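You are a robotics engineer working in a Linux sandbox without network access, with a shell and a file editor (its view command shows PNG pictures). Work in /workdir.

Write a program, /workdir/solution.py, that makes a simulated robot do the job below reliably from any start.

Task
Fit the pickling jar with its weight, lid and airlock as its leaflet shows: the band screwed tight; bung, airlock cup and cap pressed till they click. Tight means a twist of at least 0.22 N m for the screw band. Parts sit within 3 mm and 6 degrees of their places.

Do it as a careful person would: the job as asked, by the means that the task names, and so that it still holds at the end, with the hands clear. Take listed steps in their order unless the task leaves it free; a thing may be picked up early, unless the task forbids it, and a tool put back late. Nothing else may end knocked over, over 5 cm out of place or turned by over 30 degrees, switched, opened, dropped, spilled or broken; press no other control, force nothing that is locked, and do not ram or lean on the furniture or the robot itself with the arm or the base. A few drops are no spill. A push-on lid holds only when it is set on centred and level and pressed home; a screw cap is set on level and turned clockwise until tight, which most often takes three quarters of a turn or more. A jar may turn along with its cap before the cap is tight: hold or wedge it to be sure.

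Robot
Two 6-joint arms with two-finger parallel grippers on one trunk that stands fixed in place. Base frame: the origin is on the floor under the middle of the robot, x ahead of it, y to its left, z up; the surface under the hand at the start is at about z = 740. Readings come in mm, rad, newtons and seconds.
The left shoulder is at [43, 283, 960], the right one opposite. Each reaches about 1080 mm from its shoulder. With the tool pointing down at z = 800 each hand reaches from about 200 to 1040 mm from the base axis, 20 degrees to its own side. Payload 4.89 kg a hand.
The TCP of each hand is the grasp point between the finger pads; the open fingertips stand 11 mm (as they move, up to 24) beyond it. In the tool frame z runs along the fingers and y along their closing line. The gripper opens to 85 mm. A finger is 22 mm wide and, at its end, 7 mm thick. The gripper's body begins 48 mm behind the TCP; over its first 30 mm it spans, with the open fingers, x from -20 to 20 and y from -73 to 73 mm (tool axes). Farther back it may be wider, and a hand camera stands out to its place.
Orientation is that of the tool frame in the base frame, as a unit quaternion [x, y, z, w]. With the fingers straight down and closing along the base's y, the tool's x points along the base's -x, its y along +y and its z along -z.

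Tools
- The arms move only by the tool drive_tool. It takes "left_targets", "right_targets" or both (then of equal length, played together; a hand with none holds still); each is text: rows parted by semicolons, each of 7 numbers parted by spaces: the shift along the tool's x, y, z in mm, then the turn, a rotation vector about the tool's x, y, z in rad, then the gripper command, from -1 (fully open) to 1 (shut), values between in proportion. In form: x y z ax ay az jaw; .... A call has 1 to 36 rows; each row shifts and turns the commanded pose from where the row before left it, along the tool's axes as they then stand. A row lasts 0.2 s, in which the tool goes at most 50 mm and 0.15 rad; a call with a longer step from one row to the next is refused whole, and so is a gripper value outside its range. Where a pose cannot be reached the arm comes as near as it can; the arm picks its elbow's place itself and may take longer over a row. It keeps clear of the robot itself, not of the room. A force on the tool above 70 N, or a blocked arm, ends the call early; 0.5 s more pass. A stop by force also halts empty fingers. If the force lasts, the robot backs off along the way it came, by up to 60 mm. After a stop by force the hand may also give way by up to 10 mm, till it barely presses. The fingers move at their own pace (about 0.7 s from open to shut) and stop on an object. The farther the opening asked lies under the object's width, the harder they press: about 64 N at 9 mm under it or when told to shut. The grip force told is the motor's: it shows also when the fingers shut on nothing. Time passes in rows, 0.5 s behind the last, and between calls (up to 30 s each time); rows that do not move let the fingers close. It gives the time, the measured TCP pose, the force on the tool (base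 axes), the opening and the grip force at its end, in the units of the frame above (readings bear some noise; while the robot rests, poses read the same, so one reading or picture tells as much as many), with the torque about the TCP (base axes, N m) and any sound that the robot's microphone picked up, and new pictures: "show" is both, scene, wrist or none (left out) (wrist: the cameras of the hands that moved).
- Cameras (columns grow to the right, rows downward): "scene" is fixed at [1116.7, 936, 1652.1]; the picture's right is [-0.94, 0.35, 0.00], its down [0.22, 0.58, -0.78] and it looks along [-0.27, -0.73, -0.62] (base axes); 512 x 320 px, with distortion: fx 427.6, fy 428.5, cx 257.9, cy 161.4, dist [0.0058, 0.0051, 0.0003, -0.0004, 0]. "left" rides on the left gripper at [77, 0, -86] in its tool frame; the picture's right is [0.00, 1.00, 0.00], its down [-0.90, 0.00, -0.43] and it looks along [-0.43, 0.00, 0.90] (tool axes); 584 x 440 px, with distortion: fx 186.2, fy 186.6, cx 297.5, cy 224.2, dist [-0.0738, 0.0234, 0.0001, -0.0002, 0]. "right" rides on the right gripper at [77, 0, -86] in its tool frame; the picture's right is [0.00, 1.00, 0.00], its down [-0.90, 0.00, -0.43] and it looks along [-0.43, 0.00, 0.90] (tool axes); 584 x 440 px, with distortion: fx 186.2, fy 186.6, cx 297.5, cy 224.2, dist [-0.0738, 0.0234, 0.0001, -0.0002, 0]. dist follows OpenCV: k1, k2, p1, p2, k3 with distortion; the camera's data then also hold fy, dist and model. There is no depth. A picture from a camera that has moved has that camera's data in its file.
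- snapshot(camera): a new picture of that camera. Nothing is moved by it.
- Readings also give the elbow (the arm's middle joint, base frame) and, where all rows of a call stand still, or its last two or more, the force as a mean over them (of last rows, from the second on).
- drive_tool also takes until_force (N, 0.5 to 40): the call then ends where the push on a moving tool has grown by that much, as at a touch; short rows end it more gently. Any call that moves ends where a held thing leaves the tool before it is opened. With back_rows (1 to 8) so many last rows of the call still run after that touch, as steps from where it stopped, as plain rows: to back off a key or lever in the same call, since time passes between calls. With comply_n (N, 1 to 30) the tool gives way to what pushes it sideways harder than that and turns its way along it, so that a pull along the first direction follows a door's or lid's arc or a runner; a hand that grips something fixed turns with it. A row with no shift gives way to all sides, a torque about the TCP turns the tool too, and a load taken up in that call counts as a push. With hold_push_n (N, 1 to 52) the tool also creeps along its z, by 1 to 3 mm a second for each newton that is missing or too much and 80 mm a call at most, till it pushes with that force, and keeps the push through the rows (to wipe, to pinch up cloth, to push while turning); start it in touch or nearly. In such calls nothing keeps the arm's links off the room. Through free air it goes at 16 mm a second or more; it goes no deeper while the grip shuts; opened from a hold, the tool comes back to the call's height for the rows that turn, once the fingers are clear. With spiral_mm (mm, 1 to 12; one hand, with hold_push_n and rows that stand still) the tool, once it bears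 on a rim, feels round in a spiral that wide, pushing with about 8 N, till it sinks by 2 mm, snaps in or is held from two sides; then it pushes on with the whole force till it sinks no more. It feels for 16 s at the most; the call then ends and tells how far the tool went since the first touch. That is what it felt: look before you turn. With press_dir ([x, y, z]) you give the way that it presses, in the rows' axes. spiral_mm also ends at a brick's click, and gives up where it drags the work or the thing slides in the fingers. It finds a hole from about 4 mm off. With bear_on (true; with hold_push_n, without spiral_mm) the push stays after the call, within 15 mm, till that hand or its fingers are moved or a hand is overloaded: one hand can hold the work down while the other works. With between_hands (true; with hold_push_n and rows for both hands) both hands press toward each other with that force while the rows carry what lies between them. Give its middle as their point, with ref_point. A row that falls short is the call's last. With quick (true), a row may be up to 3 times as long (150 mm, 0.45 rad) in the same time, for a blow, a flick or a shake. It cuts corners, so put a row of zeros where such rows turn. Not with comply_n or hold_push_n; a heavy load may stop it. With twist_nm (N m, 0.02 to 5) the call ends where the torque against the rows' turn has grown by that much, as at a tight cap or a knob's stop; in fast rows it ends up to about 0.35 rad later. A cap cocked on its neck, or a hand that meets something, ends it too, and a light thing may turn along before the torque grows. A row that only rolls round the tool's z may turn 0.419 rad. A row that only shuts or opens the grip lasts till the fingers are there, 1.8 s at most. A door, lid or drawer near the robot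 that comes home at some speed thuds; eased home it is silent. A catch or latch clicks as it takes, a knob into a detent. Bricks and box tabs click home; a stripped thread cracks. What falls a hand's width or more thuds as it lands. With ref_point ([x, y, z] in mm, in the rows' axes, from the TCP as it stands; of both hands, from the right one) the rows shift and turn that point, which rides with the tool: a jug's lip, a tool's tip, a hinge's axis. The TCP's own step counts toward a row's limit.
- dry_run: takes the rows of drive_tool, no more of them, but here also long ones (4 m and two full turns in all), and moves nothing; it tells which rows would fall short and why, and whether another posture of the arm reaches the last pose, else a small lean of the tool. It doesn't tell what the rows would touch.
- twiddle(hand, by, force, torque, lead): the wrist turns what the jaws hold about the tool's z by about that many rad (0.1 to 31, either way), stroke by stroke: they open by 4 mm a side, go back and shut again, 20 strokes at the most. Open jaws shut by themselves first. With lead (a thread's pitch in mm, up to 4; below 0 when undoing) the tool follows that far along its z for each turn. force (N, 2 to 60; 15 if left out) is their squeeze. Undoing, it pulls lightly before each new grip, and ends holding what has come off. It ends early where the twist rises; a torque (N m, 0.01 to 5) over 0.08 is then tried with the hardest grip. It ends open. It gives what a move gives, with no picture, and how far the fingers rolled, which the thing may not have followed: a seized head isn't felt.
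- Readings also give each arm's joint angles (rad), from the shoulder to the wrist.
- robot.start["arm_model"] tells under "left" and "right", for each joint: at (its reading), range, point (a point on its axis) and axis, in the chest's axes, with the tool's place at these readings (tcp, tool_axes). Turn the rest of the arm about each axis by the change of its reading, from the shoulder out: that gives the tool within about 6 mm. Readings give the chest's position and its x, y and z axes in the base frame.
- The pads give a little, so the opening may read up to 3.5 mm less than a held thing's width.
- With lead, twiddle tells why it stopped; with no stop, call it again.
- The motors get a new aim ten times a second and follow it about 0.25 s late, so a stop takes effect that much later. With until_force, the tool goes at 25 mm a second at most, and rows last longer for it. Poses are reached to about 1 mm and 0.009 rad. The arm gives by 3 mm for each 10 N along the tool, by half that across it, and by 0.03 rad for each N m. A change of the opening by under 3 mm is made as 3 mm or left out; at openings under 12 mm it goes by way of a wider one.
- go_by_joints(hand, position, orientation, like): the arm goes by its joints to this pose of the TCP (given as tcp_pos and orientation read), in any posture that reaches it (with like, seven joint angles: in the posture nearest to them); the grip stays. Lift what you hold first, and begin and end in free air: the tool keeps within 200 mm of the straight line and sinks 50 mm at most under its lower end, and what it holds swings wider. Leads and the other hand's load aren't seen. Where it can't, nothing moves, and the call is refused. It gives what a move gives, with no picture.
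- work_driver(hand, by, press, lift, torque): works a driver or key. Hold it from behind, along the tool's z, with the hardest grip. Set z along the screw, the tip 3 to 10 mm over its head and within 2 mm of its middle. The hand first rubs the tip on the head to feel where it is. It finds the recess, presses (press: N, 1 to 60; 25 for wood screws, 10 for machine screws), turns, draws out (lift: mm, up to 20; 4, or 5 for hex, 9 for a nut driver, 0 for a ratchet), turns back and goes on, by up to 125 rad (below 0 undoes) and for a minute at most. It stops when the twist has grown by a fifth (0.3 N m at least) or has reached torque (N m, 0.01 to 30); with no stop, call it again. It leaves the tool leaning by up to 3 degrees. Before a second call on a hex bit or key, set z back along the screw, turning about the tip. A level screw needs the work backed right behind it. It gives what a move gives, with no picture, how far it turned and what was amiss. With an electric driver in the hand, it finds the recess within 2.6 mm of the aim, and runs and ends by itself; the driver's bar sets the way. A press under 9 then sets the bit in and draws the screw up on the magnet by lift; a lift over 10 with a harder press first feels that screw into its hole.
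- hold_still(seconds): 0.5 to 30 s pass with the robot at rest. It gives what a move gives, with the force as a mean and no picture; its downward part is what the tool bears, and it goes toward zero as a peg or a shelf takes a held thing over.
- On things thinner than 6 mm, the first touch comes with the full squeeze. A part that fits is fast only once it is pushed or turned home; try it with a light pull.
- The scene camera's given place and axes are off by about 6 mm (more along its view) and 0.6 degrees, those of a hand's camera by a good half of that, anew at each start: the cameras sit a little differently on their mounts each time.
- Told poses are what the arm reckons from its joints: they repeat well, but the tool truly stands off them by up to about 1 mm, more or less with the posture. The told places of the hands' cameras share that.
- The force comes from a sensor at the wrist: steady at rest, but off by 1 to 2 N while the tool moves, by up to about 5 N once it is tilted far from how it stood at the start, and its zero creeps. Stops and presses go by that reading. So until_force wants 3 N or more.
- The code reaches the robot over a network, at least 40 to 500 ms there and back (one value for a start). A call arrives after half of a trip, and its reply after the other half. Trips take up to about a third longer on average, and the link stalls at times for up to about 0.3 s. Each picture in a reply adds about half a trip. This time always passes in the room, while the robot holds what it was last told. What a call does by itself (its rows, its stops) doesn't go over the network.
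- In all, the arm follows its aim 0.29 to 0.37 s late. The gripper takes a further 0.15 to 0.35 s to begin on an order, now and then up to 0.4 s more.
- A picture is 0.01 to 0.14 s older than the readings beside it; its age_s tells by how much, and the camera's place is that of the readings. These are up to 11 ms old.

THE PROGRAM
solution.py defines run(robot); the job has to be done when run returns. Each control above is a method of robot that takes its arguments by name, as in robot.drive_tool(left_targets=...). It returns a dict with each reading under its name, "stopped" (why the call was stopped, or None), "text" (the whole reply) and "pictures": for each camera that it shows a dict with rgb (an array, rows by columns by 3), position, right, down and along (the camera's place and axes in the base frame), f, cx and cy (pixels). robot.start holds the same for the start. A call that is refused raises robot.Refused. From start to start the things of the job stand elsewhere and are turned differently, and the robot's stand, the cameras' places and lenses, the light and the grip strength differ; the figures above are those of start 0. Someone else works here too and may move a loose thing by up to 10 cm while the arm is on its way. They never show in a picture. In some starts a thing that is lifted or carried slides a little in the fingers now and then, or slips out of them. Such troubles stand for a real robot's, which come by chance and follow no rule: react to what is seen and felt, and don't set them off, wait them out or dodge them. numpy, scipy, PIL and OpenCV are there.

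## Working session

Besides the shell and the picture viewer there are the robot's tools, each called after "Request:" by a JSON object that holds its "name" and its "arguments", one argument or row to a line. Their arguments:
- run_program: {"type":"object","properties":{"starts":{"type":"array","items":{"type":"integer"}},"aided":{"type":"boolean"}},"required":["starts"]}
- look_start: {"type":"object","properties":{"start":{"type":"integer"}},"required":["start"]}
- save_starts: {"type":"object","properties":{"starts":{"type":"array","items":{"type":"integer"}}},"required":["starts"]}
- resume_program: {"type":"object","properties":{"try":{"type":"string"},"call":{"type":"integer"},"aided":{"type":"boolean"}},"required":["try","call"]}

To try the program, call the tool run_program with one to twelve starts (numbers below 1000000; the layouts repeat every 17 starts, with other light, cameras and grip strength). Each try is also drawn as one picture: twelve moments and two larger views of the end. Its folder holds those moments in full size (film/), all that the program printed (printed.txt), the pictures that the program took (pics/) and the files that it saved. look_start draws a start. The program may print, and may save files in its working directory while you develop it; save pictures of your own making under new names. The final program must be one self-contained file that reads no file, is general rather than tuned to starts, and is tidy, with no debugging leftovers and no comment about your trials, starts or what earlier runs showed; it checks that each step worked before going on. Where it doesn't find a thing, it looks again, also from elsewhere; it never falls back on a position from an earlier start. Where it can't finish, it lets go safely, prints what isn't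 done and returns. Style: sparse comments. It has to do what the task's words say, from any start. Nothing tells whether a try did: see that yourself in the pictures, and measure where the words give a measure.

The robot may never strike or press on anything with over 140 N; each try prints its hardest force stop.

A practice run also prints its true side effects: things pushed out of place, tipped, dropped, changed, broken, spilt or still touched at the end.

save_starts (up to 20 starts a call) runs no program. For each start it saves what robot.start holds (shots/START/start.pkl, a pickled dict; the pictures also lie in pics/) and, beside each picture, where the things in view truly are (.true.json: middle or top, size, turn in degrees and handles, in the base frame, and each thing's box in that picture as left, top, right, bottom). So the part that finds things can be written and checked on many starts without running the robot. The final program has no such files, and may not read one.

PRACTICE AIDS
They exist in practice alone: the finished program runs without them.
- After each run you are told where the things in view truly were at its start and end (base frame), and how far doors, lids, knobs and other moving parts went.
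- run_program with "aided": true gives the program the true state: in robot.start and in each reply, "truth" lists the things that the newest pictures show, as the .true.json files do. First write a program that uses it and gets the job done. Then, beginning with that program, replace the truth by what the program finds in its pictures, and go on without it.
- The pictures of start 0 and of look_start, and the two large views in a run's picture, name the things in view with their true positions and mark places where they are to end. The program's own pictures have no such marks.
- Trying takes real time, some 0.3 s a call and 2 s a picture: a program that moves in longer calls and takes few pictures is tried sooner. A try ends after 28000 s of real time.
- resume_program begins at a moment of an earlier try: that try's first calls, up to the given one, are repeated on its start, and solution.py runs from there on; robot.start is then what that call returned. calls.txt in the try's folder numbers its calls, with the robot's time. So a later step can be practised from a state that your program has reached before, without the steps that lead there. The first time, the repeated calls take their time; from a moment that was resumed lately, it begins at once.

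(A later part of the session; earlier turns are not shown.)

```bash
cd /workdir; sed -n 250,470p src/g_job.py; cat dev/t_again.py; cat dev/build.sh
```

```text
            grip, leans, rests = part.foot_grip, (-90, 90, -135, 135), part.rests[1::3]

        def cost(goal):
            there = self.choose(part, part.pose, grip, leans, self.hands, goal)[0]
            if np.isinf(there):
                return there
            return there + self.choose(part, goal, part.grip, self.leans(goal), self.hands, seat)[0]

        spots = self.table.bare_spots(part, (part.middle + self.jar.top) / 2)
        goal = min((shifted(rest, spot) for spot in spots for rest in rests), key=cost)
        if part is not self.cup and np.isinf(cost(goal)):
            self.stand_up(part)
        else:
            self.set_down(self.pick(part, grip, leans, goal), goal)

    def fetch(self, part, seat):
        """Picks the part up; if no hand can, it is looked at closely, and then laid elsewhere."""
        for count in range(4):
            if count == 1:
                self.look_at(part)
            elif count:
                self.lay_clear(part, seat)
            with suppress(Cramped):
                return self.pick(part, part.grip, self.leans(part.pose), seat)
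        raise Trouble(f"no hand can take the {part.name} to the jar")

    def set_on(self, part):
        """Picks the part up and lowers it onto what is already fitted."""
        below = self.base[part]
        seat = frame((*below.top[:2], part.entered))
        hand = self.fetch(part, seat)
        poses, cost = self.options(hand, part, seat, hand.hold, part.grip.width + 5)
        axes = poses[cost.argmin(), :3, :3]
        spin = axes @ hand.hold[:3, :3]
        self.inspect(hand, below, axes)

        def over(height, nudge=(0, 0)):
            return frame((*(below.top[:2] + nudge), height), spin) @ inv(hand.hold)

        rubs = part in (self.bung, self.cup)
        hand.travel(over(part.entry + 22))
        for nudge in self.NUDGES:
            hand.move(over(part.entry + 12, nudge), pace=10)
            self.check_hold(hand)
            hand.settle(over(part.entry + 4, nudge), pace=10)
            hand.shift(UP * (part.seat - part.entry - 7), 1.5, until_force=8.5 if rubs else 3.5)
            if (hand.pose @ hand.hold)[2, 3] < part.entered:
                break
        else:
            hand.shift(UP * (part.entry + 22 - (hand.pose @ hand.hold)[2, 3]), 10)
            raise Trouble(f"the {part.name} does not go in")
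        self.release(hand, part)
        part.pose = frame((*below.top[:2], part.seat + 2))
        if part is not self.follower:
            self.inspect(hand, part, hand.pose[:3, :3])
            if not self.is_on(part):
                raise Trouble(f"the {part.name} sits askew")

    def centre(self, part):
        """Grips the follower's stem crosswise and circles it, so that the neck nudges the weight to the middle."""
        hand = self.grasp(self.jar, Grip(10, 130, 3.5, 7), (0,))
        hand.set_opening(17)
        pose = hand.pose @ turned(np.copysign(np.pi / 2, -hand.arm.inward * hand.joints[5]))
        pose[:2, 3] = self.jar.top[:2]
        hand.settle(pose)
        hand.set_opening(0)
        hand.move(*[shifted(pose, rotation(k * np.pi / 6 * UP) @ (2.8, 0, 1.5)) for k in range(14)], pace=1.6)
        hand.settle(shifted(pose, 1.5 * UP), 1.6)
        hand.shift(-3 * UP, 1, until_force=3.5)
        hand.set_opening(17)
        hand.move(shifted(hand.pose, 35 * UP), pace=12)
        self.table.measure(self.jar, self.inspect(hand, part, hand.pose[:3, :3]))
        if self.offset(part) > 2.5:
            raise Trouble(f"the {part.name} is off the middle")

    def click_home(self, hand):
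        """Presses down until something clicks, and eases off again."""
        for _ in range(24):
            if "snap" in self.heard or hand.force[2] > 53:
                break
            hand.shift([*np.clip(0.1 * hand.force[:2], -0.4, 0.4), -3], 1.5)
        hand.bear(0)

    def press_top(self, part):
        hand, pose = self.reach_for(part, Grip(0, part.height + 1, 0), (0, -10, 10, -20, 20), 0)
        hand.settle(shifted(pose, 7 * UP), 10)
        hand.tare()
        if not hand.shift(-17 * UP, 1.5, until_force=3.5):
            raise Trouble(f"the fingers missed the {part.name}")
        self.click_home(hand)
        hand.shift(25 * UP, 12)
        self.check_fast(hand, part, "snap" in self.heard)

    def press_held(self, part):
        hand = self.grasp(part, part.grip, (0, -10, 10, -20, 20))
        self.click_home(hand)
        self.release(hand, part)
        self.check_fast(hand, part, "snap" in self.heard)

    def regrip(self, hand, turn):
        """Lets go of the band, turns the wrist and takes hold again at the proper height."""
        hand.bear(0)
        hand.set_opening(self.band.grip.width + 10)
        hand.shift(UP * (self.band.seat + 2 - (hand.pose @ hand.hold)[2, 3]), 10)
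        hand.send([(0, 0, 0, 0, 0, turn / 16)] * (16 if turn else 0))
        hand.tare()
        hand.set_opening(self.band.grip.width - 10)

    def tighten(self, hand):
        """Bears down, so that the jar stays put, and turns in small steps; returns the greatest twist."""
        twist = 0
        for push in (17, 17, 17, 23, 29, 35):
            hand.bear(push)
            hand.send([(0, 0, 0, 0, 0, 0.04), np.zeros(6), np.zeros(6)])
            twist = max(twist, hand.torque[2])
            if twist > self.TIGHT or (push > 17 and twist < 0.13):
                break
        hand.bear(0)
        return twist

    def screw(self, band):
        hand = self.grasp(band, band.grip, (0,))
        twist = 0
        for _ in range(6):
            at = hand.arm.inward * hand.joints[5]
            if at > 2:
                self.regrip(hand, -2.75 - at)
                at = -2.75
            hand.bear(7)
            if hand.send([(0, 0, 0.09 * self.PITCH / (2 * np.pi), 0, 0, 0.09)] * int((2.55 - at) / 0.09), twist_nm=0.1):
                self.regrip(hand, 0)
                twist = self.tighten(hand)
                if twist > 0.13:
                    break
        hand.bear(0)
        self.release(hand, band)
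        self.check_fast(hand, band, twist > 0.28)

    def check_fast(self, hand, part, felt):
        """The click or the twist must have been felt, and the part must be seen level at its height."""
        part.pose = frame((*part.middle[:2], part.seat + 1))
        self.inspect(hand, part, hand.pose[:3, :3])
        if not felt or part.pose[2, 3] > part.seat + 5 or part.tilt > 0.105:
            raise Trouble(f"the {part.name} is not fast")

    def let_go(self):
        """Puts back what is held, opens the fingers and lifts the hands."""
        for hand in self.hands:
            if hand.load:
                self.set_down(hand, hand.load.pose)
            elif hand.pose[2, 3] < 1000:
                if hand.read("grip_force") > 3:
                    hand.set_opening(hand.read("grip_width") + 8)
                hand.shift(45 * UP, 12)

    def search(self, part):
        """Looks on the jar if the part may have ended there, and else over the whole table."""
        if self.jar.pose is not None and (part.pose is None or self.offset(part) < 40):
            part.pose = frame((*self.jar.top[:2], part.seat + 6))
            with suppress(Lost):
                return self.look_at(part)
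        part.pose = None
        self.survey()

    def attempt(self, part):
        if part.pose is None or self.jar.pose is None:
            raise Lost(f"the {part.name if part.pose is None else 'jar'} is not in sight")
        if not self.is_on(part):
            self.set_on(part)
        if part is self.weight or (part is self.follower and self.offset(part) > 1.2):
            self.centre(part)
        elif part is self.band:
            self.screw(part)
        elif part in (self.bung, self.cap):
            self.press_top(part)
        elif part is self.cup:
            self.press_held(part)

    def fit(self, part):
        self.heard, self.table.bumps, lost = "", [], False
        for count in range(1, 8):
            try:
                if count > 1:
                    self.let_go()
                if lost:
                    self.search(part)
                self.attempt(part)
                self.table.stack.append(part)
                return self.table.place(part, part.pose)
            except Trouble as trouble:
                print(f"Trying again: {trouble}.")
                lost = isinstance(trouble, Lost) or count % 3 == 0
        raise Trouble(f"the {part.name} could not be fitted")


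def run(robot):
    job = Job(robot)
    try:
        job.survey()
        for part in job.parts:
            job.fit(part)
        print("The jar is fitted.")
    except Exception as trouble:
        missing = ", ".join(part.name for part in job.parts if part not in job.table.stack)
        print(f"Stopped: {trouble}. Not fitted: {missing}.")
        with suppress(Trouble, robot.Refused):
            job.let_go()
    if job.table.leaflet is not None:
        for hand in job.hands:
            with suppress(Trouble, robot.Refused):
                hand.park()
exec(open('/workdir/dev/dv.py').read())
LOG=[]; _mr=match_resting
def match_resting(part,*a):
    r=_mr(part,*a); LOG.append((part.name,r[0],carry(r[1],UP*part.height/2))); return r
for run in sys.argv[1:]:
    L=load(run); G=[]
    for i,e in enumerate(L):
        if e['tag']=='survey':
            if L[i-1]['tag']!='survey': G.append([])
            G[-1].append(e)
    for S in G[1:]:
        tb=Table(); T=S[-1]['all']; t=T['pickling leaflet']; tb.leaflet=frame((*t['centre'][:2],TABLE),rotation([0,0,np.radians(t['yaw']-90)])); LOG.clear()
        for p in tb.parts:
            t=T[NAMES[p.name]]; p.lifted=t['tilt']>5 and p.name!='cup'; p.pose=S[0]['poses'][p.name]
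            if p is not tb.jar and t['centre'][2]>840 and np.linalg.norm(np.subtract(t['centre'],T['pickling jar']['centre'])[:2])<4: tb.stack.append(p)
        tb.take_stock([view(e,e['mount']) for e in S]); out=run[-3:]+' t%d'%S[0]['t']
        for p in tb.parts:
            if p in tb.stack[1:]: continue
            t=T[NAMES[p.name]]; c=t['centre']; good=[l[1] for l in LOG if l[0]==p.name and np.linalg.norm(l[2]-c)<8]; bad=[l[1] for l in LOG if l[0]==p.name and np.linalg.norm(l[2]-c)>=8]
            err=-1 if p.pose is None else np.linalg.norm(p.middle-c)
            if t['tilt']>5 or not 0<=err<4: out+=' |%s(%d) %.0f/%.0f err %.0f t%.0f'%(p.name,t['tilt'],100*max(good+[0]),100*max(bad+[0]),err,-1 if p.pose is None else np.degrees(p.tilt))
        print(out,flush=True)
#!/bin/bash
# usage: build.sh [extra dev files]
cd /workdir; python3 - "$@" <<'P'
import glob,sys
open('solution.py','w').write('\n\n\n'.join(open(f).read().strip('\n') for f in sorted(glob.glob('src/*.py'))+sys.argv[1:])+'\n')
P
python3 -c "import ast;ast.parse(open('solution.py').read())"
```

```bash
cd /workdir; cat dev/t_injar.py; echo ------; cat dev/t_bell.py; echo ------; cat dev/dv.py; echo -----; cat dev/t_lean.py; echo ----; cat dev/t_stock.py; echo ----; cat dev/aid2.py; echo ----; cat dev/drop.py; ls runs
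```

```text
exec(open('/workdir/dev/dv.py').read())
R={}
for run in RUNS:
    if run[:3]<'016': continue
    L=load(run); done=set()
    for i,e in enumerate(L[:-1]):
        if e['tag'] in('inspect jar','inspect weight','inspect follower') and e['tag']==L[i+1]['tag'] and L[i-1]['tag']!=e['tag']:
            T=e['all']; j=T['pickling jar']['centre']
            if np.linalg.norm((e['pose'][:3,3]-j)[:2])>110 or e['pose'][2,3]<880: continue
            inside=lambda n: NAMES[n] in T and T[NAMES[n]]['centre'][2]>840 and np.linalg.norm(np.subtract(T[NAMES[n]]['centre'],j)[:2])<6
            state='W' if inside('weight') else 'F' if inside('follower') else 'E'
            if inside('lid') or (state,e['tag']) in done: continue
            done.add((state,e['tag'])); V=[view(x,x['mount']) for x in L[i:i+2]]; jar=P['jar']; jar.pose=frame((*j[:2],740))
            for n in ('follower','weight'):
                if (n,state) in (('follower','W'),('weight','E')): continue
                p=P[n]; s,pose=match_level(p,frame((*j[:2],p.seat)),V,[jar],6)
                mouth=jar.top+18*np.array([(np.cos(a),np.sin(a),0) for a in np.arange(12)*np.pi/6])
                px=np.vstack([v.colours[v.cover(mouth)*v.cover(carry(pose,p.skin()))*v.open>0] for v in V])
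                m=np.percentile(norm((px-p.colour)*[1.5,1,0],axis=1),50) if len(px) else -1
                R.setdefault((n,state),[]).append((s,m,len(px)))
for k,v in R.items():
    v=np.array(v); print(k,len(v),'score',np.percentile(v[:,0],[0,5,50,95,100]),'mis',np.percentile(v[:,1],[0,5,50,95,100]),'px',v[:,2].min())
------
exec(open('/workdir/dev/dv.py').read())
R={}; p=P['bell']; ring=np.array([(np.cos(a),np.sin(a),0) for a in np.arange(12)*np.pi/6])
def dark(pose,V):
    out=[]
    for z,s in ((0,-1),(p.height,1)):
        o=[]
        for v in V:
            c=carry(pose,UP*z)
            if s*pose[:3,2]@unit(v.pose[:3,3]-c)>0.25 and v.shows(c[None])[0]:
                g=lambda r: np.median(v.sample(v.colours[...,2].copy(),v.project(carry(pose,ring*r+UP*z))))
                whole=np.percentile(v.colours[...,2][v.cover(carry(pose,p.skin()))>0],70)
                o.append((g(5)-g(11.2),g(5)-whole))
        out.append(np.mean(o,0) if o else None)
    return out
for run in RUNS:
    if run[:3]<'017': continue
    L=load(run); n=0
    for i,e in enumerate(L[:-1]):
        if e['tag']=='inspect bell' and e['tag']==L[i+1]['tag'] and L[i-1]['tag']!=e['tag']:
            t=truth(e,'bell')
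            if not t or t['centre'][2]>800 or e['poses']['bell'] is None or norm(carry(e['poses']['bell'],UP*20)-t['centre'])>12: continue
            V=[view(x,x['mount']) for x in L[i:i+2]]; spot=np.array([*t['centre'][:2],746 if t['centre'][2]-(12 if 45<t['tilt']<135 else 20)>743 else 740])
            s,q=match_resting(p,shifted(p.rests if 45<t['tilt']<135 else p.rests[:1],spot),V,lattice((3,3,1),2),())
            d=dark(q,V); R.setdefault(int(round(t['tilt']/90)*90),[]).append('%s %s'%(run[-3:],' '.join('%.2f/%.2f'%tuple(x) for x in d if x is not None)))
for k,v in R.items(): print(k,' | '.join(v))
------
import sys,glob,numpy as np,cv2,time
sys.path.insert(0,'/workdir/dev')
from logs import load,pic,rgb,sheet,NAMES
exec('\n\n'.join(open(f).read() for f in sorted(glob.glob('/workdir/src/*.py'))))
np.set_printoptions(suppress=True,precision=2,linewidth=200)
def view(e,mount=np.eye(4),load=False): return View(pic(e),mount,e.get('pose'),(gripper_hulls(e['width']) if e['side'] else [])+([carry(e['hold'],P[e['load']].skin())] if load and e.get('load') else []))
def true_pose(part,t):
    tilt=np.radians(t['tilt']); yaw=np.radians(t['yaw'])
    ax=rotation([0,0,yaw])@rotation([tilt,0,0])@UP if t['tilt']>20 else UP
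    foot=np.array(t['centre'])-ax*part.height/2
    if t['tilt']<3: foot[2]=t['foot_top_z'][0]
    return axis_frame(foot,ax)
def truth(e,name,key='truth'):
    T={x['name']:x for x in e['truth']} if key=='truth' else e['all']
    return T.get(NAMES.get(name,name))
def crop(v,part,pose,size=300,draw=True,others=(),span=1.25,dots=None):
    px=v.project(carry(pose,part.skin(24))); c=(px.max(0)+px.min(0))/2; h=max((px.max(0)-px.min(0)).max()/2*span,10); k=size/(2*h)
    A=np.array([[k,0,size/2-k*c[0]],[0,k,size/2-k*c[1]]]); im=cv2.warpAffine(v.rgb,A,(size,size),flags=cv2.INTER_CUBIC).clip(0,255).astype(np.uint8)
    if draw:
        for p in visible_edges(part,pose,v,others)[1]: cv2.circle(im,tuple(np.round(8*(A@[*p,1])).astype(int)),8,(255,0,255),-1,cv2.LINE_AA,3)
    return im
_M={}
def mount(run,side):
    import os,pickle
    f=f'/workdir/v/mount_{run}_{side}.npy'
    if not os.path.exists(f):
        L=load(run); V=[view(e) for e in L if e['tag'] in('survey','start','calib','high') and e['side']==side]
        np.save(f,find_mount(V))
    return np.load(f)
P={p.name:p for p in make_parts()}
import pickle,os
RUNS=[d.split('/')[-2] for d in sorted(glob.glob('/workdir/runs/01[3-9]*/log.pkl')+glob.glob('/workdir/runs/0[2-9]*/log.pkl'))]
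def survey(run):
    L=load(run); S=[]
    for e in L:
        if e['tag'] not in('scene','start','high','survey','calib'): break
        S.append(e)
    return S,[view(e,mount(run,e['side']) if e['side'] else np.eye(4)) for e in S],S[-1]['all']
class Plot:
    def __init__(s,x0,x1,y0,y1,n=520,g=.5):
        s.b=(x0,x1,y0,y1); s.n=n; s.im=np.full((n,n,3),255,np.uint8)
        for v in np.arange(-5,5,g): cv2.line(s.im,s.p(v,y0),s.p(v,y1),(200,)*3 if abs(v)>1e-6 else (0,)*3); cv2.line(s.im,s.p(x0,v),s.p(x1,v),(200,)*3 if abs(v)>1e-6 else (0,)*3)
    def p(s,x,y): x0,x1,y0,y1=s.b; return int((x-x0)/(x1-x0)*s.n),int((y1-y)/(y1-y0)*s.n)
    def dot(s,x,y,c,r=2): cv2.circle(s.im,s.p(x,y),r,c,-1)
COL=dict(jar=(128,128,0),follower=(0,180,0),weight=(0,0,0),lid=(0,220,220),band=(140,70,20),bung=(255,0,0),cup=(255,0,255),bell=(0,0,255),cap=(230,210,0))

def axis_frame(foot, axis):
    """A frame at foot whose z is axis."""
    axis = unit(axis)
    x = unit(np.cross([0, 1, 0] if abs(axis[1]) < 0.9 else [1, 0, 0], axis))
    return frame(foot, np.column_stack([x, np.cross(axis, x), axis]))


-----
exec(open('/workdir/dev/dv.py').read())
for run in sys.argv[1:]:
    L=load(run); out=[]
    for i,e in enumerate(L[:-1]):
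        if e['tag'].startswith('inspect ') and e['tag']==L[i+1]['tag'] and L[i-1]['tag']!=e['tag']:
            name=e['tag'].split()[1]; t=truth(e,name)
            if not t or t['centre'][2]>800 or name=='jar' or e['poses'][name] is None: continue
            p=P[name]; V=[view(x,x['mount']) for x in L[i:i+2]]; p.lifted=True
            pose=e['poses'][name]; c=carry(pose,UP*p.centre); spot=np.array([*c[:2],746 if t['foot_top_z'][0]>743 else 740]); r=[]
            for poses in ([pose]+list(shifted(p.rests,spot)),[pose]+p.poses_at(spot)):
                s,q=match_resting(p,poses,V,lattice((6,6,1),(2,2,3)),())
                r.append('%.2f e%.1f t%.0f'%(s,np.linalg.norm(carry(q,UP*p.height/2)-t['centre']),np.degrees(angle_between(q[:3,2],UP))))
            out.append('%s(%d) '%(name,t['tilt'])+(r[0] if r[0]==r[1] else r[0]+' -> '+r[1]))
    print(run,' | '.join(out),flush=True)
----
exec(open('/workdir/dev/dv.py').read())
LOG=[]; _mr=match_resting
def match_resting(part,*a):
    r=_mr(part,*a); LOG.append((part.name,r[0],carry(r[1],UP*part.height/2))); return r
for run in RUNS[int(sys.argv[1])::int(sys.argv[2])]:
    S,V,T=survey(run); tb=Table(); t0=time.time(); LOG.clear()
    H=[v for e,v in zip(S,V) if e['tag'] in('scene','high')] if '013' not in run else [V[i] for i in(0,3,4,7,8)]
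    tb.find_leaflet(H); t=T['pickling leaflet']
    out='%s leaf %s'%(run[-3:],(tb.leaflet[:2,3]-t['centre'][:2]).round().astype(int))
    W=[v for e,v in zip(S,V) if e['tag'] not in('scene','start')]; tb.take_stock(W)
    for p in tb.parts:
        n=p.name; ok=p.pose is not None; tp=true_pose(p,T[NAMES[n]]); c=carry(tp,UP*p.height/2)
        good=[l[1] for l in LOG if l[0]==n and np.linalg.norm(l[2]-c)<8]; bad=[l[1] for l in LOG if l[0]==n and np.linalg.norm(l[2]-c)>=8]
        err=np.linalg.norm(p.middle-c) if ok else -1; ang=np.degrees(angle_between(p.pose[:3,2],tp[:3,2])) if ok else 0
        out+=('' if max(good+[0])>.65 else ' |%s %.0f/%.0f'%(n[:3],100*max(good+[0]),100*max(bad+[0])))+(' %sERR%.0f,%.0f'%(n[:3],err,ang) if not(0<=err<4 and ang<6) else '')
    t=T['airlock tray']; R=rotation(UP*np.radians(t['yaw']))
    for k,off in enumerate(([48,48,0],[-48,-47,0])):
        c=np.array([*t['centre'][:2],746])+R@off; q=Part('q',None,[(0,0),(1,0),(1,1)]); q.pose=frame(c+[25,20,0]); LOG.clear()
        near=sorted(W,key=lambda v: np.linalg.norm(v.pose[:3,3]-c)-500*v.shows(c+lattice((1,1,0),30)).mean())[:2]
        tb.find_sockets(q,near); out+=' |S'+' '.join('%.0f@%.0f'%(100*l[1],np.linalg.norm((l[2]-c)[:2])) for l in LOG)
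    print(out,'heap',len(tb.heaps),'%.0fs'%(time.time()-t0),flush=True)
----
import pickle,sys,contextlib,time
NAMES={'jar':'pickling jar','follower':'pickle follower','weight':'stone weight','lid':'pickling lid','band':'screw band','bung':'rubber bung','cup':'airlock cup','bell':'airlock bell','cap':'airlock cap'}
class Capped(BaseException): pass
class Spy:
    CALLS,SECS=1250,2300
    def __init__(s,robot):
        s.r=robot; s.start=robot.start; s.Refused=robot.Refused; s.n=0; s.truth={}; s.log=[]; s.job=None; s.t=0; s.up(robot.start)
        s.keep(robot.start['pictures']['scene'],None,'scene',robot.start)
    def up(s,r):
        for t in r.get('truth') or []: s.truth[t['name']]=t
    def chain(s):
        f=sys._getframe(2); c=[]; part=None
        while f and f.f_code.co_name not in('run','real_run'):
            n=f.f_code.co_name
            if n not in('send','follow','attempt','fit','look','w'): c.append(n)
            if part is None and hasattr(f.f_locals.get('part'),'name') and n!='send': part=f.f_locals['part'].name
            f=f.f_back
        return c,part
    def count(s):
        s.n+=1
        if s.n>s.CALLS or s.t>s.SECS: raise Capped()
    def drive_tool(s,**k):
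        s.count(); r=s.r.drive_tool(**k); s.t=r['time_s']; side='left' if 'left_targets' in k else 'right'; c,p=s.chain(); A=np.array
        print('  c%d %.1f %s %s'%(s.n,s.t,side[0],'<'.join(c[:3])),A(r[side+'_tcp_pos']),'F',A(r[side+'_wrist_force']),'T%.2f'%r[side+'_torque'][2],'w%.1f/%.0f'%(r[side+'_grip_width'],r[side+'_grip_force']),'q%.2f'%r[side+'_joint angles'][6],(r['stopped'] or '')[:40],r.get('heard') or '')
        return r
    def keep(s,p,side,tag,r):
        e=dict(tag=tag,side=side,pic={k:v for k,v in p.items() if k!='rgb'},png=cv2.imencode('.png',p['rgb'])[1],truth=r.get('truth'),all=dict(s.truth),t=s.t,call=s.n)
        if side:
            h=s.job.hands[side=='right']; e.update(pose=h.pose,width=float(h.read('grip_width')),load=h.load and h.load.name,hold=None if h.hold is None else h.hold.copy(),mount=h.mount,poses={q.name:q.pose for q in s.job.table.parts+s.job.table.sockets})
        s.log.append(e)
    def snapshot(s,camera):
        s.count(); r=s.r.snapshot(camera=camera); s.up(r); c,p=s.chain()
        tag={'locate_leaflet':'high','grasp':'approach','pick':'held','check_hold':'over'}.get(c[0],c[0])+(' '+p if p and c[0]!='survey' else '')
        s.keep(r['pictures'][camera],camera,tag,r); t=s.truth.get(NAMES.get(p))
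        print('P%d c%d %.1f %s %s'%(len(s.log)-1,s.n,s.t,camera[0],tag),(t['centre'],t['tilt'],t['foot_top_z']) if t and c[0]!='survey' else '',r.get('heard') or '')
        return r
def err(spy,part,pose):
    t=spy.truth.get(NAMES.get(part.name)); m=carry(pose,UP*part.height/2); tilt=np.degrees(angle_between(pose[:3,2],UP))
    return '%s tilt %.0f'%(m.round(1),tilt)+(' ERR %s %.0f'%((m-t['centre']).round(1),tilt-t['tilt']) if t else '')
real_run=run
def run(robot):
    np.set_printoptions(suppress=True,precision=1,linewidth=200)
    spy=Spy(robot); G=globals(); keep={}
    def wrap(o,n,after):
        f=keep[o if o is not G else None,n]=G[n] if o is G else getattr(o,n)
        def w(*a,**k):
            r=f(*a,**k); after(r,*a); return r
        G.__setitem__(n,w) if o is G else setattr(o,n,w)
    caller=lambda: sys._getframe(3).f_code.co_name
    wrap(Job,'__init__',lambda r,job,_: setattr(spy,'job',job))
    for n in('match_level','match_resting'): wrap(G,n,lambda r,part,*a: caller()!='find' and print('   M',caller(),part.name,'%.2f'%r[0],err(spy,part,r[1])))
    wrap(G,'match_held',lambda r,part,hold,a,v: print('   held %.2f %.2f'%r,err(spy,part,v.tool@shifted(hold,r[0]*UP))))
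    wrap(Job,'inspect',lambda r,job,hand,part,axes: print('   insp',len(r),part.name,err(spy,part,part.pose),'mz %.1f'%(CAMERA[2,:3]@hand.mount[:3,3])))
    wrap(G,'find_mount',lambda r,v: print('   mount',r[:3,3],rotation_vector(r[:3,:3])*1000))
    wrap(Table,'take_stock',lambda r,t,v: [print('   stock',p.name,None if p.pose is None else err(spy,p,p.pose)) for p in t.parts])
    wrap(Job,'fit',lambda r,job,part: print('FITTED',part.name,spy.t))
    end='END'
    with open('log.txt','w') as f, contextlib.redirect_stdout(f):
        try: real_run(spy)
        except Capped: end='CAPPED'
        except Exception:
            import traceback; end=traceback.format_exc()
        print(end)
    for (o,n),f in keep.items(): G.__setitem__(n,f) if o is None else setattr(o,n,f)
    pickle.dump(spy.log,open('log.pkl','wb'))
    print(' | '.join(l.strip()[14:] if l.startswith('Try') else l.strip() for l in open('log.txt') if l.startswith(('Trying','Stopped','The jar')))[:500],end[-300:],spy.n)
----
_travel=Hand.travel
def _drop_travel(hand,goal):
    job=hand.job
    if not hasattr(job,'drops'):
        job.rng=rng=np.random.default_rng(int(abs(np.sum(job.robot.start['left_tcp_pos'])*10+np.sum(job.robot.start['right_tcp_pos'])*1000)))
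        job.drops={n:int(rng.choice([0,1,2],p=[.7,.1,.2])) for n in rng.choice([p.name for p in job.parts],2,replace=False)}
        print('DROPS',job.drops)
    part=hand.load
    if part and part.name in job.drops:
        job.drops[part.name]-=1
        if job.drops[part.name]<0:
            del job.drops[part.name]; way=hand.route(goal); hand.move(*way[:1+int(job.rng.uniform()*len(way))],pace=48)
            hand.load,part.pose,w=None,hand.pose@hand.hold,hand.opening
            print('DROP',part.name,part.middle); hand.set_opening(w+20); hand.set_opening(w)
            raise Lost(f'the {part.name} left the fingers')
    _travel(hand,goal)
Hand.travel=_drop_travel
002_start5
003_start0
004_start0
005_start6
006_start6
007_start6
008_start6
009_start6
010_start6
011_start2
013_start102
013_start103
013_start111
014_start204
014_start205
014_start206
014_start207
014_start208
014_start209
014_start210
014_start211
014_start212
014_start213
014_start216
014_start218
015_start307
016_start306
016_start308
016_start312
016_start313
016_start315
016_start316
016_start317
016_start318
016_start319
016_start320
016_start321
016_start322
017_start306
017_start316
018_start312
018_start316
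019_start408
019_start409
019_start410
019_start411
019_start412
019_start413
019_start416
019_start417
019_start418
019_start421
019_start423
019_start424
020_start423
020_start425
020_start426
020_start427
020_start428
020_start429
020_start430
020_start431
020_start432
020_start436
020_start437
020_start439
```

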